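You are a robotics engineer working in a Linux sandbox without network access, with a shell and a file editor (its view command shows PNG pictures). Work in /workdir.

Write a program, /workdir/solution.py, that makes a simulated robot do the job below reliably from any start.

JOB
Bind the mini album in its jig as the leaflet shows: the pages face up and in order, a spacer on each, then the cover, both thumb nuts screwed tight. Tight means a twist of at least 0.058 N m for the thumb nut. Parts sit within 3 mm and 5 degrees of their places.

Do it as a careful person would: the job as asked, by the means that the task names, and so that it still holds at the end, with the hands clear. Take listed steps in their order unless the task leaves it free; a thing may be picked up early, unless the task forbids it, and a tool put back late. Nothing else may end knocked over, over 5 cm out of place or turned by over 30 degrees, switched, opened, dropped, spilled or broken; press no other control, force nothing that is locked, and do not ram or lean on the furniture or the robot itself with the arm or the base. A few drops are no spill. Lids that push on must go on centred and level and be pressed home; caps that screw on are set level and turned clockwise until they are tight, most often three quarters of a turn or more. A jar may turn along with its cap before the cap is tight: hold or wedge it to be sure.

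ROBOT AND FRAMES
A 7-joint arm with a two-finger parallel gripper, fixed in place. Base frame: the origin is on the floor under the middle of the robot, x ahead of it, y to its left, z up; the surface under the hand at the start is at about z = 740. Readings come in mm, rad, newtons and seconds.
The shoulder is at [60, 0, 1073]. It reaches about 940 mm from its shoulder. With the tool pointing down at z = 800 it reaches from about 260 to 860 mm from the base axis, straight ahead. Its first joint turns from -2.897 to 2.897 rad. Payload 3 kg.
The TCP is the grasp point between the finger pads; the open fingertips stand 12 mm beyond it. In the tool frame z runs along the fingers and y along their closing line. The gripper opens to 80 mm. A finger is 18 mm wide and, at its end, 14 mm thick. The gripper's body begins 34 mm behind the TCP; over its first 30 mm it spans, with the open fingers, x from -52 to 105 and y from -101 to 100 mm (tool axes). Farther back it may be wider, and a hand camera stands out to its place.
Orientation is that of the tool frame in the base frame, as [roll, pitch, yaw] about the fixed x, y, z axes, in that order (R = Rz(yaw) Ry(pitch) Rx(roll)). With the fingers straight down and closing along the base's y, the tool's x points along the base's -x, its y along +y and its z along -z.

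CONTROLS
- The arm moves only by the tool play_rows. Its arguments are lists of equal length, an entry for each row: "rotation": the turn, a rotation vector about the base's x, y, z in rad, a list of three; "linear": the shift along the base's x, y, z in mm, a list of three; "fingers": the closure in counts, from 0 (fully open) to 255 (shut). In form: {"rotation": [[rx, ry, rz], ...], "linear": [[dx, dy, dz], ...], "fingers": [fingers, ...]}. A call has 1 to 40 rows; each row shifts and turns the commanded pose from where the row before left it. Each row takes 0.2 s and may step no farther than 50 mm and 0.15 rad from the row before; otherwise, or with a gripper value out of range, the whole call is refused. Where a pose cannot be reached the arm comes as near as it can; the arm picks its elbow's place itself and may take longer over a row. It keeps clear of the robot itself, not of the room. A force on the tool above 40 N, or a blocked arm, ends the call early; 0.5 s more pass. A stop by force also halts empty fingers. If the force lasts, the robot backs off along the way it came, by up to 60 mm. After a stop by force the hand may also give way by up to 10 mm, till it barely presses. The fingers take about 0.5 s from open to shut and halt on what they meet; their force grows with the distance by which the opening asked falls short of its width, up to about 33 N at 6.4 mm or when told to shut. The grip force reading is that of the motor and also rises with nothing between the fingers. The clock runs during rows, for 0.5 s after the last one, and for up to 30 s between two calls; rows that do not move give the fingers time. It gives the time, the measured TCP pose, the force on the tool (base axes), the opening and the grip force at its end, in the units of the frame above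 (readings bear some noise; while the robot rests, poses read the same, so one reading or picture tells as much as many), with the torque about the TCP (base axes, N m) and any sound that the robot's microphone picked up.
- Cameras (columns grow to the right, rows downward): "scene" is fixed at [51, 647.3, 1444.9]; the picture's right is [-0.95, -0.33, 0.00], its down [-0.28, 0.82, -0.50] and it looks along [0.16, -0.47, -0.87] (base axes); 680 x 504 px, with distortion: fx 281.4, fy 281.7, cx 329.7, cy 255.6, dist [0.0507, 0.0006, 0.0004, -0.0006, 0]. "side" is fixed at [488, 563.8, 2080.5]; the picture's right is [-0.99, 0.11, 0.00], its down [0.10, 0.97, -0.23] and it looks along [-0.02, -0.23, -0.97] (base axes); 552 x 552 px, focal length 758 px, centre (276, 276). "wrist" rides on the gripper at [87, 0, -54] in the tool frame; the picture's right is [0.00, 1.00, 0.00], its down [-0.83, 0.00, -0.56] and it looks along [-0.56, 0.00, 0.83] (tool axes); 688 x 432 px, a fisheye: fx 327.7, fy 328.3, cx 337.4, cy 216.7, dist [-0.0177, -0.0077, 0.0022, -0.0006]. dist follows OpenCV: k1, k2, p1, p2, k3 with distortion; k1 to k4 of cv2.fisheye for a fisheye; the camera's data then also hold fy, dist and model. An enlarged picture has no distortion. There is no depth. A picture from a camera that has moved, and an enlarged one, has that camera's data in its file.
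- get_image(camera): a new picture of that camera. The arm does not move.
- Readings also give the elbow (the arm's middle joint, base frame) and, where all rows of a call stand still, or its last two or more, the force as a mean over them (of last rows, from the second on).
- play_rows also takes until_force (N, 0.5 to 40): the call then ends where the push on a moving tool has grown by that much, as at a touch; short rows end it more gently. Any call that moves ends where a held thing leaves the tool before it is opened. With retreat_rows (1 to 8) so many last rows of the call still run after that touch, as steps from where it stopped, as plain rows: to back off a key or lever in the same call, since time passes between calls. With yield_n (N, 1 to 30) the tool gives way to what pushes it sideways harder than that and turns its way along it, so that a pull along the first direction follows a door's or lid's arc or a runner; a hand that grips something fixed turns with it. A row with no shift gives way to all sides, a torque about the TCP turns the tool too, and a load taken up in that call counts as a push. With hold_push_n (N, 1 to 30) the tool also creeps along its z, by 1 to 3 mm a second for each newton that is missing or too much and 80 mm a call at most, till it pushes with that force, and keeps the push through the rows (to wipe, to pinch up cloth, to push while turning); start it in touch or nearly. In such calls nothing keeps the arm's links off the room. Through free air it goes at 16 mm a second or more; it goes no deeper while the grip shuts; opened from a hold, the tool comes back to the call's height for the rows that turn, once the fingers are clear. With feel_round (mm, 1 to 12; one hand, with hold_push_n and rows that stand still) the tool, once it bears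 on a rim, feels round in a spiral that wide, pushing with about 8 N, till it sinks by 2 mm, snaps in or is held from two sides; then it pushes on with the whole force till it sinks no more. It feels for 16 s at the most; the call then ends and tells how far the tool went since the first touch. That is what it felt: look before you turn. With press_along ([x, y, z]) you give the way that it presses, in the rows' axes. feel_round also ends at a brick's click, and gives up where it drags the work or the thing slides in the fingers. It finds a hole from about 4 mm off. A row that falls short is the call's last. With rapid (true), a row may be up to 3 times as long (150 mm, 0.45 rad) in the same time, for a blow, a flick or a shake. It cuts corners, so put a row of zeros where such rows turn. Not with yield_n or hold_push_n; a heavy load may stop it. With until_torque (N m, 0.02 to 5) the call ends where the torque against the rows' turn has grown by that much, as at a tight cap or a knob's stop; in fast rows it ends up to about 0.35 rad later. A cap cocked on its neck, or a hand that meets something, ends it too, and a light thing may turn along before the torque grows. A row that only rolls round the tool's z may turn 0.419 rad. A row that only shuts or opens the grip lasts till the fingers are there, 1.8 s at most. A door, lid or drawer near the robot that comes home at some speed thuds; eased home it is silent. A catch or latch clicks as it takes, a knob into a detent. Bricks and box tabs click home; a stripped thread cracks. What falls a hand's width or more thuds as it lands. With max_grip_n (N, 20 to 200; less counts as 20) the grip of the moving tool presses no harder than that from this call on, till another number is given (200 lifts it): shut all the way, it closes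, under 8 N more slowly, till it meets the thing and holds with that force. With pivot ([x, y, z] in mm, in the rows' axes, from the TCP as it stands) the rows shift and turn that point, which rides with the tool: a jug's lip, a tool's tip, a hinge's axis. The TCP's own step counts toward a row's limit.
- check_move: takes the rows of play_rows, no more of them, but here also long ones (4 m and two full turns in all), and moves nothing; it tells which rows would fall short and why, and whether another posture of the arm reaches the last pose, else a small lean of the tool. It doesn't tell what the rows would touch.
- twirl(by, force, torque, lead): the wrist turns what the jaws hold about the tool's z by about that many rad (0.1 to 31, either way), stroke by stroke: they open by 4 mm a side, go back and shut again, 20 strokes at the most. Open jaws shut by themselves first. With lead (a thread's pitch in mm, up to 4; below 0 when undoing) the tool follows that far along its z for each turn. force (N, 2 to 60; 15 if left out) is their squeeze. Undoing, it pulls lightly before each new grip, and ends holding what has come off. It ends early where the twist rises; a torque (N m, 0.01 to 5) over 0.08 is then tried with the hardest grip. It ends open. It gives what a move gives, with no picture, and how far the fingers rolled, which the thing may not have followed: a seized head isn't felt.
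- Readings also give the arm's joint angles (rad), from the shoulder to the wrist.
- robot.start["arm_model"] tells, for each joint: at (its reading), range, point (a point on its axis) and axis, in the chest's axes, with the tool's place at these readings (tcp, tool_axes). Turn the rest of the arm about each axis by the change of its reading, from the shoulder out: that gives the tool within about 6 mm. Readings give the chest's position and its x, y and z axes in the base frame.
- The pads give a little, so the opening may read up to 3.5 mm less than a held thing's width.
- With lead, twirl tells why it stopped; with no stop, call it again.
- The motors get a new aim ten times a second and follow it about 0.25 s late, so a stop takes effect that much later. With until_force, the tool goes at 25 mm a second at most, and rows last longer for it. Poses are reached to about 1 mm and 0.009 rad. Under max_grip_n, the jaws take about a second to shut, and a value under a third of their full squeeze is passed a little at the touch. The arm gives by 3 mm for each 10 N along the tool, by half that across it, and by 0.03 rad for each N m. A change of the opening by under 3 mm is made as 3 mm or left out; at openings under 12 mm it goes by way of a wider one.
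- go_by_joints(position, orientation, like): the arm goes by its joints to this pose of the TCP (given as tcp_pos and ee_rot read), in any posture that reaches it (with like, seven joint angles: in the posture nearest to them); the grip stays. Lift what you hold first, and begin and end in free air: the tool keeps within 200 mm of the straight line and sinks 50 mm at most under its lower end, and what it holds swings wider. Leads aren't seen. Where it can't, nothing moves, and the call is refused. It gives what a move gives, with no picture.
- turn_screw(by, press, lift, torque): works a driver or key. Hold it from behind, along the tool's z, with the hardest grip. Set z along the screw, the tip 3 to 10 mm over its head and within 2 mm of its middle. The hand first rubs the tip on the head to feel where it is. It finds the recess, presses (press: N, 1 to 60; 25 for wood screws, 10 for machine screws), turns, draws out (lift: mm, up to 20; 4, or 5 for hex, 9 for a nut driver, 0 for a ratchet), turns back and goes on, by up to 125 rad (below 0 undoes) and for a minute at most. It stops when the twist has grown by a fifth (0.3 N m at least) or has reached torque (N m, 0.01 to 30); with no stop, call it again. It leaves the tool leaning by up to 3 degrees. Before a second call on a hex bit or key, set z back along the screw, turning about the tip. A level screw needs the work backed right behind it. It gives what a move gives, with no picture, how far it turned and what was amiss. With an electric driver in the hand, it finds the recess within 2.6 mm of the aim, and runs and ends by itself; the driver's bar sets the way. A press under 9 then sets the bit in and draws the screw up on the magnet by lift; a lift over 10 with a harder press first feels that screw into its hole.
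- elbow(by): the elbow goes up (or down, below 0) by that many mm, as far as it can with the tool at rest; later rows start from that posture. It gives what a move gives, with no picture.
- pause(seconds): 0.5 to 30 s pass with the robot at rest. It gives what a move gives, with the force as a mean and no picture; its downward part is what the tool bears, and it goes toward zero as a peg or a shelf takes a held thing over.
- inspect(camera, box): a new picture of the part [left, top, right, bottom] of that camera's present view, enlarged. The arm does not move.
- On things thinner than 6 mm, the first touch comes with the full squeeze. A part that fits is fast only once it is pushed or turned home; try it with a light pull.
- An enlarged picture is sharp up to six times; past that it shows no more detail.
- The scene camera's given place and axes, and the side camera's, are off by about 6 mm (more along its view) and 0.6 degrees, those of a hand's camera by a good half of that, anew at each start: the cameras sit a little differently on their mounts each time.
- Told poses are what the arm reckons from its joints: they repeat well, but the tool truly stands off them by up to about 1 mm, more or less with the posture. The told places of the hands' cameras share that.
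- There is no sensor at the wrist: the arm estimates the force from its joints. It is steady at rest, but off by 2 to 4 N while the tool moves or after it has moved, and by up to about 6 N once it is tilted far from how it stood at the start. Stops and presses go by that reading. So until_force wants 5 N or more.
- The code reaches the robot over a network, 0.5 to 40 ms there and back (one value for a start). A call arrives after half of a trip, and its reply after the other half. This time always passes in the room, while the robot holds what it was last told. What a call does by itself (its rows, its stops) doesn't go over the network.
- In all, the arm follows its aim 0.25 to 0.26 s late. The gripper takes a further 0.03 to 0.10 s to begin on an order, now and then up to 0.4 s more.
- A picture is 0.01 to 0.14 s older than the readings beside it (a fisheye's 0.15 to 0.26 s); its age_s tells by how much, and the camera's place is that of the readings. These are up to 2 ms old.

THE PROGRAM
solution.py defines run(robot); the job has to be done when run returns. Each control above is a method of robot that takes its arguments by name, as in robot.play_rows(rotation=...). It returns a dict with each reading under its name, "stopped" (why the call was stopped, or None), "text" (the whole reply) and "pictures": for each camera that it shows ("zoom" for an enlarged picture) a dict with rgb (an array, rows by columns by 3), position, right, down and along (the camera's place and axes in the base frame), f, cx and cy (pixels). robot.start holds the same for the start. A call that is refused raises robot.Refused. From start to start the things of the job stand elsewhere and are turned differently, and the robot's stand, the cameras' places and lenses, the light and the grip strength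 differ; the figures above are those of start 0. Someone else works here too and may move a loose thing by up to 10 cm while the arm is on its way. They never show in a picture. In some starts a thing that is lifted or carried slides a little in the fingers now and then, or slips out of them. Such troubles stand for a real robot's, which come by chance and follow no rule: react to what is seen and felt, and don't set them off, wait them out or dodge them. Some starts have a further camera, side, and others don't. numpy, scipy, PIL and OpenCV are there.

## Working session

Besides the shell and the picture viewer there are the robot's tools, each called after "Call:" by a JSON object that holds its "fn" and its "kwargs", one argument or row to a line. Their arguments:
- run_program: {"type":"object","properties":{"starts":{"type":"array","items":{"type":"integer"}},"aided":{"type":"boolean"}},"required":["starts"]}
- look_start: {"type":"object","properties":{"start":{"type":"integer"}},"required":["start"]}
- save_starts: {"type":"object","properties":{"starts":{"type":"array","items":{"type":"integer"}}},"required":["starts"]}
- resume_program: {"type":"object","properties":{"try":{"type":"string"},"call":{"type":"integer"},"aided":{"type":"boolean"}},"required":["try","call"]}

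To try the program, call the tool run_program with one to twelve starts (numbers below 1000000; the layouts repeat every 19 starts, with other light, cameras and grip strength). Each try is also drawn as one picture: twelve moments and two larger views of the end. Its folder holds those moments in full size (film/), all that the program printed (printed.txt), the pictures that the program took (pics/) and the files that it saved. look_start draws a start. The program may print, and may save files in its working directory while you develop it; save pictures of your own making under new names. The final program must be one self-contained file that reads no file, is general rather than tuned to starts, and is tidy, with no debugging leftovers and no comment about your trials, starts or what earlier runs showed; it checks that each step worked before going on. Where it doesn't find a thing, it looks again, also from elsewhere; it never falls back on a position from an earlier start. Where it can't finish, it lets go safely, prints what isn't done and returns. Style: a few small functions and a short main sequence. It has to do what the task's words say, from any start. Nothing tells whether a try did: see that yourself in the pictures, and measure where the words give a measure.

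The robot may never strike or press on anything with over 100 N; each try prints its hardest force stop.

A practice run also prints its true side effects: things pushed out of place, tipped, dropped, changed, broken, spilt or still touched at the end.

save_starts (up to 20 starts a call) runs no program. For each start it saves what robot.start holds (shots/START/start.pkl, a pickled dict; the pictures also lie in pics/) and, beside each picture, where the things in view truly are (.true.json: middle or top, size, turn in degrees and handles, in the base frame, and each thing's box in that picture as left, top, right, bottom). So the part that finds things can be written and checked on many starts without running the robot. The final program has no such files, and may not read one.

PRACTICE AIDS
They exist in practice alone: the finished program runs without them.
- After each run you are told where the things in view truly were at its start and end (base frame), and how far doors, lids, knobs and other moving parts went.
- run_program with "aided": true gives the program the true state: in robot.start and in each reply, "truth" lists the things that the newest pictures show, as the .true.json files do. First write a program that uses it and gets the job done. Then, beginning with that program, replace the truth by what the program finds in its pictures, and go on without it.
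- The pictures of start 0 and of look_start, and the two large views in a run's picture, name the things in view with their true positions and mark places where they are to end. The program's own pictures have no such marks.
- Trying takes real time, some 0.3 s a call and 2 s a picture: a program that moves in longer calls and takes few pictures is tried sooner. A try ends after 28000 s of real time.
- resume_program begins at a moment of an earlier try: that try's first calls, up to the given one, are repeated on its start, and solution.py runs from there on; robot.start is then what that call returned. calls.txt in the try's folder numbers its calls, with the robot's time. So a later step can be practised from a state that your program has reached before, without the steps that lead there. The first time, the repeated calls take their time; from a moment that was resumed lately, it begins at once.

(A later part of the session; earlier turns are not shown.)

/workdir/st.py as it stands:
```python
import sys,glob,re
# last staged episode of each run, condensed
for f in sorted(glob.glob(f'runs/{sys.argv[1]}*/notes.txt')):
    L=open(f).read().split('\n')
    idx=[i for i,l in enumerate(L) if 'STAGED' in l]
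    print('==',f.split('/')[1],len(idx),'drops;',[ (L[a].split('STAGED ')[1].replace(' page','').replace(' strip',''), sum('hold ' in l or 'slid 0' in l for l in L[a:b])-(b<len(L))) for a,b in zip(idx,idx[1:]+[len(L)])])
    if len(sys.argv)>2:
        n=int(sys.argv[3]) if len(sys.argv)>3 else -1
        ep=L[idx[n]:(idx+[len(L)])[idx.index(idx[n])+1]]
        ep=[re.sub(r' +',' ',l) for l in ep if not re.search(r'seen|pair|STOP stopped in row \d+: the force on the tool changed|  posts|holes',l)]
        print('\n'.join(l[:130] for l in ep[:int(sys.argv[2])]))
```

View /workdir/v/a.png

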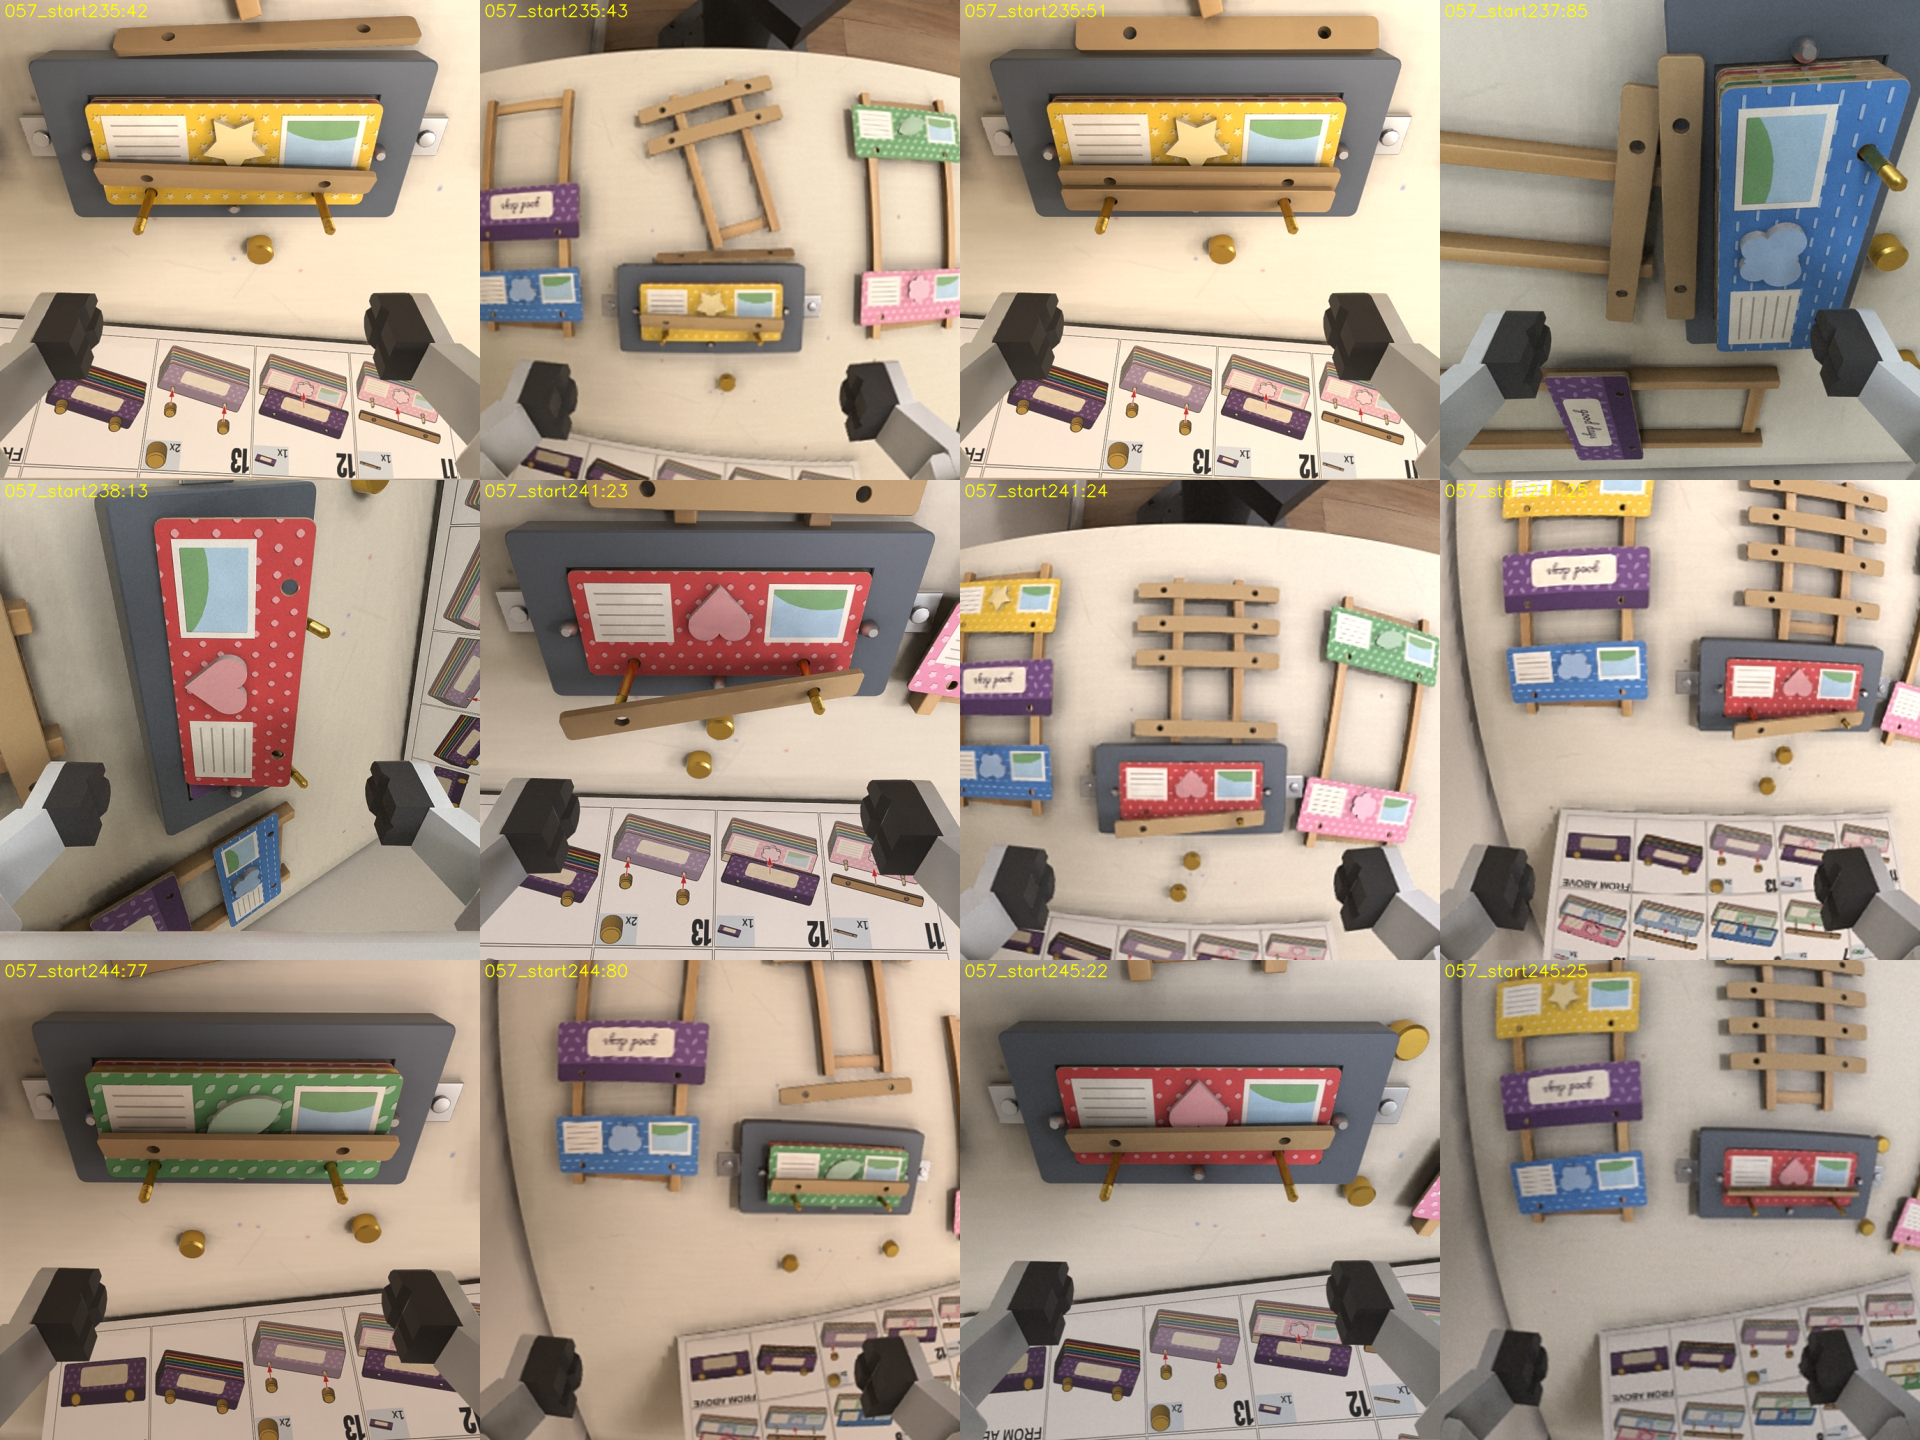

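```bash
cd /workdir && cat dbg.py; cat res244.py; grep -E '^\[(43|44)\] +(seen|pair)' runs/057_start235/notes.txt | cut -c1-120; echo; grep -E '^\[(24|25|26)\] +(seen|pair)' runs/057_start241/notes.txt | cut -c1-120; for e in 1 3 5; do python st.py 057_start237 8 $e | tail -n +2; done;  python st.py 057_start244 8 3 | tail -n +2
```

```text
from vis import *
import vis; vis.note=print
import pickle
np.set_printoptions(suppress=True,precision=2,linewidth=200)
def show(F): return f"{F[:3,3].round(2)} ypr {np.degrees(Rotation.from_matrix(F[:3,:3]).as_euler('ZYX')).round(2)}"
def overlay(part,view,F,reach=0.5,scale=1,im=None):
    if im is None: im=cv2.resize(view.camera['rgb'],None,fx=scale,fy=scale,interpolation=cv2.INTER_CUBIC)
    P=np.vstack(part.outline(carry(inverse(F),view.frame[:3,3])))[:,:3]
    for u in view.project(carry(F,P)): cv2.circle(im,tuple(int(x) for x in np.round(((u+.5)*scale-.5)*16)),12,(255,255,255),-1,cv2.LINE_AA,4)
    for u in match_edges(part,view,F,reach)[1]: cv2.circle(im,tuple(int(x) for x in np.round(((u+.5)*scale-.5)*16)),12,(0,255,0),-1,cv2.LINE_AA,4)
    return im
def save(n,im): cv2.imwrite(n,np.ascontiguousarray(im[:,:,::-1]))
def load(run):
    import glob
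    L=pickle.load(open(glob.glob(f'runs/{run}*/log.pkl')[0],'rb'))
    for l in L: l['cam']['rgb']=cv2.imdecode(l['cam']['rgb'],1)
    return L
def view_of(l): return View(l['cam'],l['mount'],l['white'])


def run(robot):
    arm = Arm(robot)
    arm.mount, arm.white = np.array([[0.9999818805431256, 0.005971735972113054, -0.0007595754823618604, -2.6230694372291734], [-0.005971259528089294, 0.999981974688432, 0.0006279791973826282, -1.6692364732775018], [0.0007633119167398799, -0.000623432196404287, 0.9999995143434892, -0.1657956487182254], [0.0, 0.0, 0.0, 1.0]]), np.array([206.90557861328125, 183.6932373046875, 163.18186950683594])
    bench = Bench(np.array([[0.7084820445321968, 0.7057273272525382, 0.0014601864493256752, 629.0808090847837], [-0.7057288130367303, 0.7084810518132902, 0.0012006961737819287, 328.4100598282357], [-0.00018715032989629807, -0.001881167329757933, 0.9999982130905191, 758.4621216497409], [0.0, 0.0, 0.0, 1.0]]), np.array([[544.0, 603.0, 743.0], [566.0, 588.0, 743.0], [589.0, 573.0, 743.0], [611.0, 558.0, 743.0], [633.0, 543.0, 743.0], [655.0, 528.0, 743.0], [677.0, 513.0, 743.0], [699.0, 498.0, 743.0], [722.0, 483.0, 743.0], [744.0, 469.0, 743.0], [766.0, 454.0, 743.0], [788.0, 439.0, 743.0], [810.0, 424.0, 742.0], [833.0, 409.0, 742.0], [855.0, 394.0, 742.0], [877.0, 379.0, 742.0], [899.0, 364.0, 742.0], [554.0, 602.0, 750.0], [576.0, 587.0, 750.0], [598.0, 572.0, 750.0], [620.0, 557.0, 749.0], [643.0, 542.0, 749.0], [665.0, 527.0, 749.0], [687.0, 512.0, 749.0], [709.0, 497.0, 749.0], [731.0, 482.0, 749.0], [753.0, 467.0, 749.0], [776.0, 452.0, 749.0], [798.0, 437.0, 749.0], [820.0, 422.0, 749.0], [842.0, 407.0, 749.0], [864.0, 392.0, 749.0], [887.0, 377.0, 749.0], [909.0, 362.0, 749.0], [563.0, 600.0, 756.0], [586.0, 585.0, 756.0], [608.0, 570.0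, 756.0], [630.0, 555.0, 756.0], [652.0, 540.0, 756.0], [674.0, 525.0, 756.0], [697.0, 510.0, 756.0], [719.0, 495.0, 756.0], [741.0, 480.0, 756.0], [763.0, 465.0, 756.0], [785.0, 450.0, 756.0], [808.0, 435.0, 756.0], [830.0, 420.0, 756.0], [852.0, 405.0, 756.0], [874.0, 390.0, 756.0], [896.0, 375.0, 756.0], [551.0, 613.0, 763.0], [573.0, 599.0, 763.0], [595.0, 584.0, 763.0], [618.0, 569.0, 763.0], [640.0, 554.0, 763.0], [662.0, 539.0, 763.0], [684.0, 524.0, 763.0], [706.0, 509.0, 763.0], [728.0, 494.0, 763.0], [751.0, 479.0, 763.0], [773.0, 464.0, 763.0], [795.0, 449.0, 763.0], [817.0, 434.0, 763.0], [839.0, 419.0, 763.0], [862.0, 404.0, 763.0], [884.0, 389.0, 763.0], [906.0, 374.0, 763.0], [561.0, 612.0, 770.0], [583.0, 597.0, 770.0], [605.0, 582.0, 770.0], [627.0, 567.0, 770.0], [649.0, 552.0, 770.0], [672.0, 537.0, 770.0], [694.0, 522.0, 770.0], [716.0, 507.0, 770.0], [738.0, 492.0, 770.0], [760.0, 477.0, 770.0], [782.0, 462.0, 770.0], [805.0, 447.0, 770.0], [827.0, 432.0, 770.0], [849.0, 417.0, 770.0], [871.0, 402.0, 770.0], [893.0, 387.0, 770.0], [916.0, 372.0, 770.0], [570.0, 610.0, 777.0], [593.0, 595.0, 777.0], [615.0, 580.0, 777.0], [637.0, 565.0, 777.0], [659.0, 550.0, 777.0], [681.0, 535.0, 777.0], [703.0, 520.0, 777.0], [726.0, 505.0, 777.0], [748.0, 490.0, 777.0], [770.0, 475.0, 777.0], [792.0, 460.0, 777.0], [814.0, 445.0, 777.0], [837.0, 430.0, 777.0], [859.0, 415.0, 777.0], [881.0, 400.0, 777.0], [903.0, 385.0, 777.0], [558.0, 624.0, 784.0], [580.0, 609.0, 784.0], [602.0, 594.0, 784.0], [624.0, 579.0, 784.0], [647.0, 564.0, 784.0], [669.0, 549.0, 784.0], [691.0, 534.0, 784.0], [713.0, 519.0, 784.0], [735.0, 504.0, 784.0], [757.0, 489.0, 784.0], [780.0, 474.0, 784.0], [802.0, 459.0, 784.0], [824.0, 444.0, 784.0], [846.0, 429.0, 784.0], [868.0, 414.0, 784.0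], [891.0, 399.0, 784.0], [913.0, 384.0, 784.0], [568.0, 622.0, 791.0], [590.0, 607.0, 791.0], [612.0, 592.0, 791.0], [634.0, 577.0, 791.0], [656.0, 562.0, 791.0], [678.0, 547.0, 791.0], [701.0, 532.0, 791.0], [723.0, 517.0, 791.0], [745.0, 502.0, 791.0], [767.0, 487.0, 791.0], [789.0, 472.0, 791.0], [812.0, 457.0, 791.0], [834.0, 442.0, 791.0], [856.0, 427.0, 791.0], [878.0, 412.0, 791.0], [900.0, 397.0, 791.0], [922.0, 382.0, 791.0], [577.0, 620.0, 798.0], [599.0, 605.0, 798.0], [622.0, 590.0, 798.0], [644.0, 575.0, 798.0], [666.0, 560.0, 798.0], [688.0, 545.0, 798.0], [710.0, 530.0, 798.0], [732.0, 515.0, 798.0], [755.0, 500.0, 798.0], [777.0, 485.0, 798.0], [799.0, 471.0, 798.0], [821.0, 456.0, 798.0], [843.0, 441.0, 798.0], [866.0, 426.0, 798.0], [888.0, 411.0, 798.0], [910.0, 396.0, 798.0], [565.0, 634.0, 805.0], [587.0, 619.0, 805.0], [609.0, 604.0, 805.0], [631.0, 589.0, 805.0], [653.0, 574.0, 805.0], [676.0, 559.0, 805.0], [698.0, 544.0, 805.0], [720.0, 529.0, 805.0], [742.0, 514.0, 805.0], [764.0, 499.0, 805.0], [787.0, 484.0, 804.0], [809.0, 469.0, 804.0], [831.0, 454.0, 804.0], [853.0, 439.0, 804.0], [875.0, 424.0, 804.0], [897.0, 409.0, 804.0], [920.0, 394.0, 804.0], [574.0, 632.0, 812.0], [597.0, 617.0, 812.0], [619.0, 602.0, 811.0], [641.0, 587.0, 811.0], [663.0, 572.0, 811.0], [685.0, 557.0, 811.0], [707.0, 542.0, 811.0], [730.0, 527.0, 811.0], [752.0, 512.0, 811.0], [774.0, 497.0, 811.0], [796.0, 482.0, 811.0], [818.0, 467.0, 811.0], [841.0, 452.0, 811.0], [863.0, 437.0, 811.0], [885.0, 422.0, 811.0], [907.0, 407.0, 811.0], [929.0, 392.0, 811.0], [584.0, 630.0, 818.0], [606.0, 616.0, 818.0], [628.0, 601.0, 818.0], [651.0, 586.0, 818.0], [673.0, 571.0, 818.0], [695.0, 556.0, 818.0], [717.0, 541.0, 818.0], [739.0, 526.0, 818.0], [761.0, 511.0, 818.0], [784.0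, 496.0, 818.0], [806.0, 481.0, 818.0], [828.0, 466.0, 818.0], [850.0, 451.0, 818.0], [872.0, 436.0, 818.0], [895.0, 421.0, 818.0], [917.0, 406.0, 818.0], [572.0, 644.0, 825.0], [594.0, 629.0, 825.0], [616.0, 614.0, 825.0], [638.0, 599.0, 825.0], [660.0, 584.0, 825.0], [682.0, 569.0, 825.0], [705.0, 554.0, 825.0], [727.0, 539.0, 825.0], [749.0, 524.0, 825.0], [771.0, 509.0, 825.0], [793.0, 494.0, 825.0], [816.0, 479.0, 825.0], [838.0, 464.0, 825.0], [860.0, 449.0, 825.0], [882.0, 434.0, 825.0], [904.0, 419.0, 825.0], [926.0, 404.0, 825.0], [581.0, 642.0, 832.0], [603.0, 627.0, 832.0], [626.0, 612.0, 832.0], [648.0, 597.0, 832.0], [670.0, 582.0, 832.0], [692.0, 567.0, 832.0], [714.0, 552.0, 832.0], [736.0, 537.0, 832.0], [759.0, 522.0, 832.0], [781.0, 507.0, 832.0], [803.0, 492.0, 832.0], [825.0, 477.0, 832.0], [847.0, 462.0, 832.0], [870.0, 447.0, 832.0], [892.0, 432.0, 832.0], [914.0, 417.0, 832.0], [936.0, 402.0, 832.0], [591.0, 641.0, 839.0], [613.0, 626.0, 839.0], [635.0, 611.0, 839.0], [657.0, 596.0, 839.0], [680.0, 581.0, 839.0], [702.0, 566.0, 839.0], [724.0, 551.0, 839.0], [746.0, 536.0, 839.0], [768.0, 521.0, 839.0], [791.0, 506.0, 839.0], [813.0, 491.0, 839.0], [835.0, 476.0, 839.0], [857.0, 461.0, 839.0], [879.0, 446.0, 839.0], [901.0, 431.0, 839.0], [924.0, 416.0, 839.0], [578.0, 654.0, 846.0], [601.0, 639.0, 846.0], [623.0, 624.0, 846.0], [645.0, 609.0, 846.0], [667.0, 594.0, 846.0], [689.0, 579.0, 846.0], [711.0, 564.0, 846.0], [734.0, 549.0, 846.0], [756.0, 534.0, 846.0], [778.0, 519.0, 846.0], [800.0, 504.0, 846.0], [822.0, 489.0, 846.0], [845.0, 474.0, 846.0], [867.0, 459.0, 846.0], [889.0, 444.0, 846.0], [911.0, 429.0, 846.0], [933.0, 414.0, 846.0], [588.0, 652.0, 853.0], [610.0, 637.0, 853.0], [632.0, 622.0, 853.0], [655.0, 607.0, 853.0], [677.0, 592.0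, 853.0], [699.0, 577.0, 853.0], [721.0, 562.0, 853.0], [743.0, 547.0, 853.0], [766.0, 532.0, 853.0], [788.0, 517.0, 853.0], [810.0, 502.0, 853.0], [832.0, 488.0, 853.0], [854.0, 473.0, 853.0], [876.0, 458.0, 853.0], [899.0, 443.0, 853.0], [921.0, 428.0, 853.0], [943.0, 413.0, 853.0], [598.0, 651.0, 860.0], [620.0, 636.0, 860.0], [642.0, 621.0, 860.0], [664.0, 606.0, 860.0], [686.0, 591.0, 860.0], [709.0, 576.0, 860.0], [731.0, 561.0, 860.0], [753.0, 546.0, 860.0], [775.0, 531.0, 860.0], [797.0, 516.0, 860.0], [820.0, 501.0, 860.0], [842.0, 486.0, 860.0], [864.0, 471.0, 860.0], [886.0, 456.0, 860.0], [908.0, 441.0, 860.0], [930.0, 426.0, 860.0], [585.0, 664.0, 867.0], [607.0, 649.0, 867.0], [630.0, 634.0, 867.0], [652.0, 619.0, 867.0], [674.0, 604.0, 867.0], [696.0, 589.0, 867.0], [718.0, 574.0, 867.0], [741.0, 559.0, 867.0], [763.0, 544.0, 866.0], [785.0, 529.0, 866.0], [807.0, 514.0, 866.0], [829.0, 499.0, 866.0], [851.0, 484.0, 866.0], [874.0, 469.0, 866.0], [896.0, 454.0, 866.0], [918.0, 439.0, 866.0], [940.0, 424.0, 866.0], [595.0, 662.0, 873.0], [617.0, 647.0, 873.0], [639.0, 632.0, 873.0], [661.0, 618.0, 873.0], [684.0, 603.0, 873.0], [706.0, 588.0, 873.0], [728.0, 573.0, 873.0], [750.0, 558.0, 873.0], [772.0, 543.0, 873.0], [795.0, 528.0, 873.0], [817.0, 513.0, 873.0], [839.0, 498.0, 873.0], [861.0, 483.0, 873.0], [883.0, 468.0, 873.0], [905.0, 453.0, 873.0], [928.0, 438.0, 873.0], [950.0, 423.0, 873.0], [605.0, 661.0, 880.0], [627.0, 646.0, 880.0], [649.0, 631.0, 880.0], [671.0, 616.0, 880.0], [693.0, 601.0, 880.0], [715.0, 586.0, 880.0], [738.0, 571.0, 880.0], [760.0, 556.0, 880.0], [782.0, 541.0, 880.0], [804.0, 526.0, 880.0], [826.0, 511.0, 880.0], [849.0, 496.0, 880.0], [871.0, 481.0, 880.0], [893.0, 466.0, 880.0], [915.0, 451.0, 880.0], [937.0, 436.0, 880.0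], [592.0, 674.0, 887.0], [614.0, 659.0, 887.0], [636.0, 644.0, 887.0], [659.0, 629.0, 887.0], [681.0, 614.0, 887.0], [703.0, 599.0, 887.0], [725.0, 584.0, 887.0], [747.0, 569.0, 887.0], [770.0, 554.0, 887.0], [792.0, 539.0, 887.0], [814.0, 524.0, 887.0], [836.0, 509.0, 887.0], [858.0, 494.0, 887.0], [880.0, 479.0, 887.0], [903.0, 464.0, 887.0], [925.0, 449.0, 887.0], [947.0, 434.0, 887.0], [602.0, 673.0, 894.0], [624.0, 658.0, 894.0], [646.0, 643.0, 894.0], [668.0, 628.0, 894.0], [690.0, 613.0, 894.0], [713.0, 598.0, 894.0], [735.0, 583.0, 894.0], [757.0, 568.0, 894.0], [779.0, 553.0, 894.0], [801.0, 538.0, 894.0], [824.0, 523.0, 894.0], [846.0, 508.0, 894.0], [868.0, 493.0, 894.0], [890.0, 478.0, 894.0], [912.0, 463.0, 894.0], [934.0, 448.0, 894.0], [957.0, 433.0, 894.0], [611.0, 671.0, 901.0], [634.0, 656.0, 901.0], [656.0, 641.0, 901.0], [678.0, 626.0, 901.0], [700.0, 611.0, 901.0], [722.0, 596.0, 901.0], [745.0, 581.0, 901.0], [767.0, 566.0, 901.0], [789.0, 551.0, 901.0], [811.0, 536.0, 901.0], [833.0, 521.0, 901.0], [855.0, 506.0, 901.0], [878.0, 491.0, 901.0], [900.0, 476.0, 901.0], [922.0, 461.0, 901.0], [944.0, 446.0, 901.0], [599.0, 684.0, 908.0], [621.0, 669.0, 908.0], [643.0, 654.0, 908.0], [665.0, 639.0, 908.0], [688.0, 624.0, 908.0], [710.0, 609.0, 908.0], [732.0, 594.0, 908.0], [754.0, 579.0, 908.0], [776.0, 564.0, 908.0], [799.0, 549.0, 908.0], [821.0, 534.0, 908.0], [843.0, 519.0, 908.0], [865.0, 504.0, 908.0], [887.0, 490.0, 908.0], [909.0, 475.0, 908.0], [932.0, 460.0, 908.0], [954.0, 445.0, 908.0], [609.0, 683.0, 915.0], [631.0, 668.0, 915.0], [653.0, 653.0, 915.0], [675.0, 638.0, 915.0], [697.0, 623.0, 915.0], [720.0, 608.0, 915.0], [742.0, 593.0, 915.0], [764.0, 578.0, 915.0], [786.0, 563.0, 915.0], [808.0, 548.0, 915.0], [830.0, 533.0, 915.0], [853.0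, 518.0, 915.0], [875.0, 503.0, 915.0], [897.0, 488.0, 915.0], [919.0, 473.0, 915.0], [941.0, 458.0, 915.0], [964.0, 443.0, 915.0], [618.0, 681.0, 922.0], [640.0, 666.0, 922.0], [663.0, 651.0, 922.0], [685.0, 636.0, 922.0], [707.0, 621.0, 922.0], [729.0, 606.0, 922.0], [751.0, 591.0, 922.0], [774.0, 576.0, 922.0], [796.0, 561.0, 922.0], [818.0, 546.0, 922.0], [840.0, 531.0, 922.0], [862.0, 516.0, 922.0], [884.0, 501.0, 922.0], [907.0, 486.0, 922.0], [929.0, 471.0, 921.0], [951.0, 456.0, 921.0], [606.0, 694.0, 929.0], [628.0, 679.0, 929.0], [650.0, 664.0, 929.0], [672.0, 649.0, 929.0], [694.0, 634.0, 929.0], [717.0, 620.0, 929.0], [739.0, 605.0, 929.0], [761.0, 590.0, 928.0], [783.0, 575.0, 928.0], [805.0, 560.0, 928.0], [828.0, 545.0, 928.0], [850.0, 530.0, 928.0], [872.0, 515.0, 928.0], [894.0, 500.0, 928.0], [916.0, 485.0, 928.0], [939.0, 470.0, 928.0], [961.0, 455.0, 928.0], [615.0, 693.0, 935.0], [638.0, 678.0, 935.0], [660.0, 663.0, 935.0], [682.0, 648.0, 935.0], [704.0, 633.0, 935.0], [726.0, 618.0, 935.0], [749.0, 603.0, 935.0], [771.0, 588.0, 935.0], [793.0, 573.0, 935.0], [815.0, 558.0, 935.0], [837.0, 543.0, 935.0], [859.0, 528.0, 935.0], [882.0, 513.0, 935.0], [904.0, 498.0, 935.0], [926.0, 483.0, 935.0], [948.0, 468.0, 935.0], [970.0, 453.0, 935.0], [625.0, 691.0, 942.0], [647.0, 676.0, 942.0], [669.0, 661.0, 942.0], [692.0, 646.0, 942.0], [714.0, 631.0, 942.0], [736.0, 616.0, 942.0], [758.0, 601.0, 942.0], [780.0, 586.0, 942.0], [803.0, 571.0, 942.0], [825.0, 556.0, 942.0], [847.0, 541.0, 942.0], [869.0, 526.0, 942.0], [891.0, 511.0, 942.0], [913.0, 496.0, 942.0], [936.0, 481.0, 942.0], [958.0, 466.0, 942.0], [613.0, 705.0, 949.0], [635.0, 690.0, 949.0], [657.0, 675.0, 949.0], [679.0, 660.0, 949.0], [701.0, 645.0, 949.0], [724.0, 630.0, 949.0], [746.0, 615.0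, 949.0], [768.0, 600.0, 949.0], [790.0, 585.0, 949.0], [812.0, 570.0, 949.0], [834.0, 555.0, 949.0], [857.0, 540.0, 949.0], [879.0, 525.0, 949.0], [901.0, 510.0, 949.0], [923.0, 495.0, 949.0], [945.0, 480.0, 949.0], [968.0, 465.0, 949.0], [622.0, 703.0, 956.0], [644.0, 688.0, 956.0], [667.0, 673.0, 956.0], [689.0, 658.0, 956.0], [711.0, 643.0, 956.0], [733.0, 628.0, 956.0], [755.0, 613.0, 956.0], [778.0, 598.0, 956.0], [800.0, 583.0, 956.0], [822.0, 568.0, 956.0], [844.0, 553.0, 956.0], [866.0, 538.0, 956.0], [888.0, 523.0, 956.0], [911.0, 508.0, 956.0], [933.0, 493.0, 956.0], [955.0, 478.0, 956.0], [977.0, 463.0, 956.0], [632.0, 701.0, 963.0], [654.0, 686.0, 963.0], [676.0, 671.0, 963.0], [699.0, 656.0, 963.0], [721.0, 641.0, 963.0], [743.0, 626.0, 963.0], [765.0, 611.0, 963.0], [787.0, 596.0, 963.0], [809.0, 581.0, 963.0], [832.0, 566.0, 963.0], [854.0, 551.0, 963.0], [876.0, 536.0, 963.0], [898.0, 521.0, 963.0], [920.0, 506.0, 963.0], [943.0, 492.0, 963.0], [965.0, 477.0, 963.0], [619.0, 715.0, 970.0], [642.0, 700.0, 970.0], [664.0, 685.0, 970.0], [686.0, 670.0, 970.0], [708.0, 655.0, 970.0], [730.0, 640.0, 970.0], [753.0, 625.0, 970.0], [775.0, 610.0, 970.0], [797.0, 595.0, 970.0], [819.0, 580.0, 970.0], [841.0, 565.0, 970.0], [863.0, 550.0, 970.0], [886.0, 535.0, 970.0], [908.0, 520.0, 970.0], [930.0, 505.0, 970.0], [952.0, 490.0, 970.0], [974.0, 475.0, 970.0], [629.0, 713.0, 977.0], [651.0, 698.0, 977.0], [673.0, 683.0, 977.0], [696.0, 668.0, 977.0], [718.0, 653.0, 977.0], [740.0, 638.0, 977< truncated 55173 characters >[691.0, 709.0, 810.0], [713.0, 694.0, 810.0], [735.0, 679.0, 810.0], [757.0, 664.0, 810.0], [780.0, 649.0, 810.0], [802.0, 634.0, 810.0], [824.0, 619.0, 809.0], [846.0, 604.0, 809.0], [868.0, 589.0, 809.0], [891.0, 574.0, 809.0], [913.0, 559.0, 809.0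], [935.0, 544.0, 809.0], [957.0, 529.0, 809.0], [979.0, 514.0, 809.0], [1001.0, 499.0, 809.0], [656.0, 737.0, 816.0], [678.0, 722.0, 816.0], [701.0, 707.0, 816.0], [723.0, 692.0, 816.0], [745.0, 677.0, 816.0], [767.0, 662.0, 816.0], [789.0, 647.0, 816.0], [812.0, 632.0, 816.0], [834.0, 617.0, 816.0], [856.0, 602.0, 816.0], [878.0, 588.0, 816.0], [900.0, 573.0, 816.0], [922.0, 558.0, 816.0], [945.0, 543.0, 816.0], [967.0, 528.0, 816.0], [989.0, 513.0, 816.0], [644.0, 751.0, 823.0], [666.0, 736.0, 823.0], [688.0, 721.0, 823.0], [710.0, 706.0, 823.0], [732.0, 691.0, 823.0], [755.0, 676.0, 823.0], [777.0, 661.0, 823.0], [799.0, 646.0, 823.0], [821.0, 631.0, 823.0], [843.0, 616.0, 823.0], [866.0, 601.0, 823.0], [888.0, 586.0, 823.0], [910.0, 571.0, 823.0], [932.0, 556.0, 823.0], [954.0, 541.0, 823.0], [976.0, 526.0, 823.0], [999.0, 511.0, 823.0], [653.0, 749.0, 830.0], [676.0, 734.0, 830.0], [698.0, 719.0, 830.0], [720.0, 704.0, 830.0], [742.0, 689.0, 830.0], [764.0, 674.0, 830.0], [787.0, 659.0, 830.0], [809.0, 644.0, 830.0], [831.0, 629.0, 830.0], [853.0, 614.0, 830.0], [875.0, 599.0, 830.0], [897.0, 584.0, 830.0], [920.0, 569.0, 830.0], [942.0, 554.0, 830.0], [964.0, 539.0, 830.0], [986.0, 524.0, 830.0], [1008.0, 509.0, 830.0], [663.0, 747.0, 837.0], [685.0, 732.0, 837.0], [707.0, 718.0, 837.0], [730.0, 703.0, 837.0], [752.0, 688.0, 837.0], [774.0, 673.0, 837.0], [796.0, 658.0, 837.0], [818.0, 643.0, 837.0], [841.0, 628.0, 837.0], [863.0, 613.0, 837.0], [885.0, 598.0, 837.0], [907.0, 583.0, 837.0], [929.0, 568.0, 837.0], [951.0, 553.0, 837.0], [974.0, 538.0, 837.0], [996.0, 523.0, 837.0], [651.0, 761.0, 844.0], [673.0, 746.0, 844.0], [695.0, 731.0, 844.0], [717.0, 716.0, 844.0], [739.0, 701.0, 844.0], [761.0, 686.0, 844.0], [784.0, 671.0, 844.0], [806.0, 656.0, 844.0], [828.0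, 641.0, 844.0], [850.0, 626.0, 844.0], [872.0, 611.0, 844.0], [895.0, 596.0, 844.0], [917.0, 581.0, 844.0], [939.0, 566.0, 844.0], [961.0, 551.0, 844.0], [983.0, 536.0, 844.0], [1006.0, 521.0, 844.0], [660.0, 759.0, 851.0], [682.0, 744.0, 851.0], [705.0, 729.0, 851.0], [727.0, 714.0, 851.0], [749.0, 699.0, 851.0], [771.0, 684.0, 851.0], [793.0, 669.0, 851.0], [816.0, 654.0, 851.0], [838.0, 639.0, 851.0], [860.0, 624.0, 851.0], [882.0, 609.0, 851.0], [904.0, 594.0, 851.0], [926.0, 579.0, 851.0], [949.0, 564.0, 851.0], [971.0, 549.0, 851.0], [993.0, 534.0, 851.0], [1015.0, 519.0, 851.0], [670.0, 758.0, 858.0], [692.0, 743.0, 858.0], [714.0, 728.0, 858.0], [736.0, 713.0, 858.0], [759.0, 698.0, 858.0], [781.0, 683.0, 858.0], [803.0, 668.0, 858.0], [825.0, 653.0, 858.0], [847.0, 638.0, 858.0], [870.0, 623.0, 858.0], [892.0, 608.0, 858.0], [914.0, 593.0, 858.0], [936.0, 578.0, 858.0], [958.0, 563.0, 858.0], [980.0, 548.0, 858.0], [1003.0, 533.0, 858.0], [657.0, 771.0, 865.0], [680.0, 756.0, 865.0], [702.0, 741.0, 865.0], [724.0, 726.0, 865.0], [746.0, 711.0, 865.0], [768.0, 696.0, 865.0], [791.0, 681.0, 865.0], [813.0, 666.0, 865.0], [835.0, 651.0, 865.0], [857.0, 636.0, 865.0], [879.0, 621.0, 865.0], [901.0, 606.0, 865.0], [924.0, 591.0, 865.0], [946.0, 576.0, 865.0], [968.0, 561.0, 864.0], [990.0, 546.0, 864.0], [1012.0, 531.0, 864.0], [667.0, 769.0, 872.0], [689.0, 754.0, 872.0], [711.0, 739.0, 872.0], [734.0, 724.0, 872.0], [756.0, 709.0, 872.0], [778.0, 694.0, 872.0], [800.0, 679.0, 871.0], [822.0, 664.0, 871.0], [845.0, 649.0, 871.0], [867.0, 634.0, 871.0], [889.0, 619.0, 871.0], [911.0, 604.0, 871.0], [933.0, 590.0, 871.0], [955.0, 575.0, 871.0], [978.0, 560.0, 871.0], [1000.0, 545.0, 871.0], [1022.0, 530.0, 871.0], [677.0, 768.0, 878.0], [699.0, 753.0, 878.0], [721.0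, 738.0, 878.0], [743.0, 723.0, 878.0], [766.0, 708.0, 878.0], [788.0, 693.0, 878.0], [810.0, 678.0, 878.0], [832.0, 663.0, 878.0], [854.0, 648.0, 878.0], [876.0, 633.0, 878.0], [899.0, 618.0, 878.0], [921.0, 603.0, 878.0], [943.0, 588.0, 878.0], [965.0, 573.0, 878.0], [987.0, 558.0, 878.0], [1010.0, 543.0, 878.0], [664.0, 781.0, 885.0], [686.0, 766.0, 885.0], [709.0, 751.0, 885.0], [731.0, 736.0, 885.0], [753.0, 721.0, 885.0], [775.0, 706.0, 885.0], [797.0, 691.0, 885.0], [820.0, 676.0, 885.0], [842.0, 661.0, 885.0], [864.0, 646.0, 885.0], [886.0, 631.0, 885.0], [908.0, 616.0, 885.0], [930.0, 601.0, 885.0], [953.0, 586.0, 885.0], [975.0, 571.0, 885.0], [997.0, 556.0, 885.0], [1019.0, 541.0, 885.0], [674.0, 779.0, 892.0], [696.0, 764.0, 892.0], [718.0, 749.0, 892.0], [740.0, 734.0, 892.0], [763.0, 720.0, 892.0], [785.0, 705.0, 892.0], [807.0, 690.0, 892.0], [829.0, 675.0, 892.0], [851.0, 660.0, 892.0], [874.0, 645.0, 892.0], [896.0, 630.0, 892.0], [918.0, 615.0, 892.0], [940.0, 600.0, 892.0], [962.0, 585.0, 892.0], [985.0, 570.0, 892.0], [1007.0, 555.0, 892.0], [1029.0, 540.0, 892.0], [684.0, 778.0, 899.0], [706.0, 763.0, 899.0], [728.0, 748.0, 899.0], [750.0, 733.0, 899.0], [772.0, 718.0, 899.0], [795.0, 703.0, 899.0], [817.0, 688.0, 899.0], [839.0, 673.0, 899.0], [861.0, 658.0, 899.0], [883.0, 643.0, 899.0], [905.0, 628.0, 899.0], [928.0, 613.0, 899.0], [950.0, 598.0, 899.0], [972.0, 583.0, 899.0], [994.0, 568.0, 899.0], [1016.0, 553.0, 899.0], [671.0, 791.0, 906.0], [693.0, 776.0, 906.0], [715.0, 761.0, 906.0], [738.0, 746.0, 906.0], [760.0, 731.0, 906.0], [782.0, 716.0, 906.0], [804.0, 701.0, 906.0], [826.0, 686.0, 906.0], [849.0, 671.0, 906.0], [871.0, 656.0, 906.0], [893.0, 641.0, 906.0], [915.0, 626.0, 906.0], [937.0, 611.0, 906.0], [959.0, 596.0, 906.0], [982.0,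 581.0, 906.0], [1004.0, 566.0, 906.0], [1026.0, 551.0, 906.0], [681.0, 790.0, 913.0], [703.0, 775.0, 913.0], [725.0, 760.0, 913.0], [747.0, 745.0, 913.0], [770.0, 730.0, 913.0], [792.0, 715.0, 913.0], [814.0, 700.0, 913.0], [836.0, 685.0, 913.0], [858.0, 670.0, 913.0], [880.0, 655.0, 913.0], [903.0, 640.0, 913.0], [925.0, 625.0, 913.0], [947.0, 610.0, 913.0], [969.0, 595.0, 913.0], [991.0, 580.0, 913.0], [1014.0, 565.0, 913.0], [1036.0, 550.0, 913.0], [690.0, 788.0, 920.0], [713.0, 773.0, 920.0], [735.0, 758.0, 920.0], [757.0, 743.0, 920.0], [779.0, 728.0, 920.0], [801.0, 713.0, 920.0], [824.0, 698.0, 920.0], [846.0, 683.0, 920.0], [868.0, 668.0, 920.0], [890.0, 653.0, 920.0], [912.0, 638.0, 920.0], [934.0, 623.0, 920.0], [957.0, 608.0, 920.0], [979.0, 593.0, 920.0], [1001.0, 578.0, 920.0], [1023.0, 563.0, 920.0], [678.0, 801.0, 927.0], [700.0, 786.0, 927.0], [722.0, 771.0, 927.0], [745.0, 756.0, 927.0], [767.0, 741.0, 927.0], [789.0, 726.0, 927.0], [811.0, 711.0, 927.0], [833.0, 696.0, 927.0], [855.0, 681.0, 927.0], [878.0, 666.0, 927.0], [900.0, 651.0, 927.0], [922.0, 636.0, 927.0], [944.0, 621.0, 927.0], [966.0, 606.0, 926.0], [989.0, 592.0, 926.0], [1011.0, 577.0, 926.0], [1033.0, 562.0, 926.0], [688.0, 800.0, 934.0], [710.0, 785.0, 934.0], [732.0, 770.0, 934.0], [754.0, 755.0, 934.0], [776.0, 740.0, 933.0], [799.0, 725.0, 933.0], [821.0, 710.0, 933.0], [843.0, 695.0, 933.0], [865.0, 680.0, 933.0], [887.0, 665.0, 933.0], [909.0, 650.0, 933.0], [932.0, 635.0, 933.0], [954.0, 620.0, 933.0], [976.0, 605.0, 933.0], [998.0, 590.0, 933.0], [1020.0, 575.0, 933.0], [1043.0, 560.0, 933.0], [697.0, 798.0, 940.0], [719.0, 783.0, 940.0], [742.0, 768.0, 940.0], [764.0, 753.0, 940.0], [786.0, 738.0, 940.0], [808.0, 723.0, 940.0], [830.0, 708.0, 940.0], [853.0, 693.0, 940.0], [875.0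, 678.0, 940.0], [897.0, 663.0, 940.0], [919.0, 648.0, 940.0], [941.0, 633.0, 940.0], [964.0, 618.0, 940.0], [986.0, 603.0, 940.0], [1008.0, 588.0, 940.0], [1030.0, 573.0, 940.0], [685.0, 811.0, 947.0], [707.0, 796.0, 947.0], [729.0, 781.0, 947.0], [751.0, 766.0, 947.0], [774.0, 751.0, 947.0], [796.0, 736.0, 947.0], [818.0, 722.0, 947.0], [840.0, 707.0, 947.0], [862.0, 692.0, 947.0], [884.0, 677.0, 947.0], [907.0, 662.0, 947.0], [929.0, 647.0, 947.0], [951.0, 632.0, 947.0], [973.0, 617.0, 947.0], [995.0, 602.0, 947.0], [1018.0, 587.0, 947.0], [1040.0, 572.0, 947.0], [694.0, 810.0, 954.0], [717.0, 795.0, 954.0], [739.0, 780.0, 954.0], [761.0, 765.0, 954.0], [783.0, 750.0, 954.0], [805.0, 735.0, 954.0], [828.0, 720.0, 954.0], [850.0, 705.0, 954.0], [872.0, 690.0, 954.0], [894.0, 675.0, 954.0], [916.0, 660.0, 954.0], [939.0, 645.0, 954.0], [961.0, 630.0, 954.0], [983.0, 615.0, 954.0], [1005.0, 600.0, 954.0], [1027.0, 585.0, 954.0], [1049.0, 570.0, 954.0]]), 6)
    try:
        for part in ORDER[2:4]:
            add_layer(arm, bench, part)
    except Unfinished as t:
        print(t)
    finally:
        dump()
[43]   seen 0.84 0.91 True [   6.76 -216.29   -3.02] ypr [16.62 -0.04  0.01]
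[43]   seen 0.81 0.82 True [  -3.51 -183.75   -5.1 ] ypr [16.36 -0.04  0.01]
[43]   seen 0.78 0.94 False [-0.87  8.35 13.24] ypr [-2.08 -0.04  0.02]
[43]   seen 0.72 0.69 False [-268.33  -93.54   -2.6 ] ypr [-86.81   0.02   0.04]
[43]   seen 0.68 0.67 False [-179.88  -95.2   -25.5 ] ypr [-90.15   7.61   0.09]
[43]   seen 0.63 0.62 True [-14.19 -56.95  -7.12] ypr [ 0.86 -0.04  0.02]
[43]   seen 0.62 0.9 False [ 168.72 -196.58  -41.39] ypr [ 99.51 -24.53  -2.85]
[43]   seen 0.61 0.59 False [ 251.93 -164.49   -4.89] ypr [89.35 -0.02 -0.03]
[43]   pair [   6.35 -215.45   -2.42] ypr [-163.43    0.04   -0.01]
[43]   pair [  -3.52 -182.77   -2.05] ypr [-163.55    0.04   -0.01]
[44]   seen 0.85 0.95 True [-18.88 -51.57 -33.62] ypr [ 3.04 16.1   1.14]
[44]   seen 0.82 0.9 True [  -3.84 -183.38   -3.45] ypr [16.61 -0.04  0.01]
[44]   seen 0.8 0.88 True [-4.48 15.33 -5.71] ypr [ 3.53 14.9  -0.07]
[44]   seen 0.71 0.68 False [-165.68 -110.98   -1.06] ypr [-86.54   0.02   0.03]
[44]   seen 0.67 0.76 False [-281.41  -99.02  -20.49] ypr [-70.6  -15.23   3.04]
[44]   seen 0.63 0.65 False [ -53.68 -145.85  -29.4 ] ypr [-76.43   6.18   0.48]
[44]   seen 0.58 0.23 False [  18.95 -139.99   -4.59] ypr [-73.33   0.01   0.04]
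[44]   seen 0.52 0.26 False [ 255.   -169.16   -5.09] ypr [89.59 -0.02 -0.03]
[44]   pair [  -3.13 -183.32   -1.86] ypr [-163.53    0.04   -0.01]
[44]   pair [-13.7  -55.96  -7.65] ypr [179.91   0.04  -0.02]

[24]   seen 0.89 0.98 False [ 9.58 36.37 -2.07] ypr [ -5.66 -30.84   4.19]
[24]   seen 0.81 0.92 True [-14.47 -61.17  -3.28] ypr [-0.9  -0.06  0.02]
[24]   seen 0.79 0.91 True [ -16.74 -197.78   -4.01] ypr [-1.16 -0.06  0.02]
[24]   seen 0.77 0.9 True [ -15.61 -129.45   -5.08] ypr [-1.18 -0.05  0.02]
[24]   seen 0.77 0.91 True [ -16.31 -163.7    -4.77] ypr [-0.96 -0.06  0.02]
[24]   seen 0.73 0.72 False [-256.34  -57.18  -27.45] ypr [82.22  0.46 -1.55]
[24]   seen 0.64 1.0 False [-168.03  -68.27  -66.56] ypr [80.04 -5.01 -1.25]
[24]   seen 0.47 0.5 False [  17.47 -151.75  -47.39] ypr [88.45 10.49 -1.18]
[24]   pair [ -16.8  -196.76   -3.11] ypr [178.67   0.06  -0.02]
[24]   pair [ -16.39 -162.44   -1.51] ypr [178.99   0.06  -0.02]
[24]   pair [ -15.92 -128.62   -3.16] ypr [179.04   0.06  -0.02]
[24]   pair [-14.28 -60.69  -3.65] ypr [178.98   0.06  -0.02]
[25]   seen 0.87 0.86 True [-11.05  37.95   1.89] ypr [ 7.16 -0.06  0.01]
[25]   seen 0.77 0.9 True [ -17.11 -129.11   -5.49] ypr [-1.09 -0.06  0.02]
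[25]   seen 0.77 0.92 True [ -17.49 -163.34   -5.16] ypr [-1.   -0.05  0.02]
[25]   seen 0.76 0.52 True [ -16.91 -197.3    -2.92] ypr [-1.17 -0.06  0.02]
[25]   seen 0.76 0.9 True [-15.31 -84.52  -4.17] ypr [-1.19 -0.06  0.02]
[25]   seen 0.75 0.65 False [-140.74  -60.6    -4.43] ypr [82.11 -0.03 -0.07]
[25]   seen 0.72 0.84 False [-240.14  -58.23   -5.11] ypr [ 57.55 -22.26   7.23]
[25]   pair [ -16.46 -162.64   -2.57] ypr [178.85   0.06  -0.02]
[25]   pair [ -16.08 -128.86   -3.05] ypr [178.82   0.06  -0.02]
[25]   pair [-14.55 -84.7   -2.29] ypr [179.05   0.06  -0.02]
[26]   seen 0.88 0.84 False [32.38 36.41  3.7 ] ypr [7.97 6.73 0.28]
[26]   seen 0.77 0.88 True [-14.45 -85.15  -2.63] ypr [-0.91 -0.06  0.02]
[26]   seen 0.76 0.89 True [ -15.92 -129.58   -2.63] ypr [-1.03 -0.06  0.02]
[26]   seen 0.74 0.9 True [ -16.5  -163.44   -2.22] ypr [-1.06 -0.06  0.02]
[26]   seen 0.71 0.44 False [ -17.09 -197.54   -2.08] ypr [-0.55 -0.06  0.02]
[26]   seen 0.64 0.75 False [-265.93  -41.28  -72.36] ypr [79.31 -6.31 -1.18]
[26]   seen 0.58 0.5 False [-145.75  -79.78  -15.29] ypr [ 80.5  -11.77   0.28]
[26]   pair [ -16.09 -163.59   -4.12] ypr [179.17   0.06  -0.02]
[26]   pair [ -15.59 -129.47   -3.81] ypr [179.06   0.06  -0.02]
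[26]   pair [-14.72 -85.3   -3.02] ypr [178.94   0.06  -0.02]
[21] STAGED spacer strip 2 4
[22] PLACED spacer strip [ 0.02 0.02 15.18] ypr [-0.06 0.2 -0. ] [0.0, 0.0, 0.0, 0.03, 0.01, 0.02, 0.03, 0.01] 134.2
[22] spine 0.0
[23] hold -19.47 [ 0.15 1.79 10.56] ypr [-0.9 0.07 0.02] lean 0.0 0.0 1.0 [ 1. 16.4 22. 25.1 94. ]
[24] close spacer strip 0.88 [ 259.01 -490.49 769.53] ypr [-135.59 0.08 -0.21]
[24] at grip [-0.8 -0.5 0.2] [-1.8, -1.1, 0.8]
[25] level 44 err [[0.32, -0.56, -0.4], [0.32, -0.13, -0.4]] q 0.82 off [[0.32, -0.56], [0.32, -0.13]] F 0.1 held [ 0.7 -0.3 8.7] 
[26] level 37.5 err [[-0.45, 0.53, 0.25], [-0.45, 0.44, 0.22]] q 0.83 off [[-0.45, 0.53], [-0.45, 0.44]] F 0.3 held [1. 0.1 8.8] 1
[42] STAGED spacer strip 8 5
[43] PLACED spacer strip [ 0.37 -0.56 -1.65] ypr [ 0.02 -0.12 -0. ] [0.72, 0.05, 0.04, 0.01, 0.03, 0.02, 0.02] 312.1
[43] spine 0.0
[43] UNTANGLE [-2.115, 0.26, 1.045, 1.902, -0.339, 1.613, -0.175] [-1.147, 0.14, 0.0, 1.911, -0.169, 1.569, -0.325] None [0.4 0.2 
[44] hold -17.7 [ 0.21 3.54 16.27] ypr [1.32 0.07 0.03] lean 0.0 0.0 1.0 [ 0.7 16.8 27.7 30.8 99.7]
[45] close spacer strip 0.95 [ 260.39 -490.57 775.95] ypr [-133.6 -0.72 0.3 ]
[45] at grip [-0.2 -0.7 -0.5] [-1.3, -1.7, -0.9]
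[46] level 44 err [[1.13, 0.01, 0.13], [1.13, 0.08, -0.95]] q 0.81 off [[1.13, 0.01], [1.13, 0.08]] F 0.4 held [ 0.1 -0. 8.4] 14.8
[62] STAGED spacer strip 14 2
[63] PLACED spacer strip [ 0.01 -0.19 3.57] ypr [-0.01 0.02 -0. ] [0.02, 0.03, 0.01, 0.03, 0.03, 0.0] 460.2
[63] spine 0.0
[63] UNTANGLE [-2.227, 0.332, 1.187, 1.897, -0.398, 1.637, -0.117] [-1.159, 0.136, 0.012, 1.915, -0.175, 1.562, -0.321] None [-0.3
[64] hold -17.29 [-0.24 -0.56 22.47] ypr [ 0.51 -3.91 0.12] lean 0.0 0.0 1.0 [ 0.3 20.5 35.9 33.5 102.5]
[65] close spacer strip 0.95 [ 257.37 -488.7 781.38] ypr [-133.05 0.23 -0.89]
[65] at grip [ 0.2 0. -0.4] [-1.2, -0.5, 0.8]
[66] level 44 err [[-0.18, 0.47, -0.96], [-0.18, 0.7, -1.03]] q 0.82 off [[-0.18, 0.47], [-0.18, 0.7]] F 0.6 held [-0.5 -0.1 8.6] 
[48] STAGED spacer strip 8 -3
[49] PLACED spacer strip [ 0.11 -0.1 -1.8 ] ypr [-0.08 0.21 -0. ] [0.78, 0.83, 0.01, 0.01, 0.02, 0.01, 0.12] 402.9
[49] spine 0.0
[50] hold -13.19 [ 2.24 81.24 -8.85] ypr [2.55 8.91 0.82] lean 0.0 -14.0 1.0 [ 9.9 13.5 34.9 25.1 67.1]
[51] close spacer strip 1.0 [688.8 389.07 745.32] ypr [-46.22 1.13 -0.42]
[51] at grip [ 0.1 0. -0.2] [-1.1, -0.2, 0.1]
[52] level 44 err [[0.22, 0.04, -3.1], [0.2, -0.29, -1.08]] q 0.8 off [[0.22, 0.04], [0.2, -0.29]] F 0.1 held [-14. 0. 10.1] 14.9
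[53] level 44 err [[-0.39, -0.17, -0.03], [-0.39, -0.41, -0.14]] q 0.88 off [[-0.39, -0.17], [-0.39, -0.41]] F -0.7 held [-14. -0.
```

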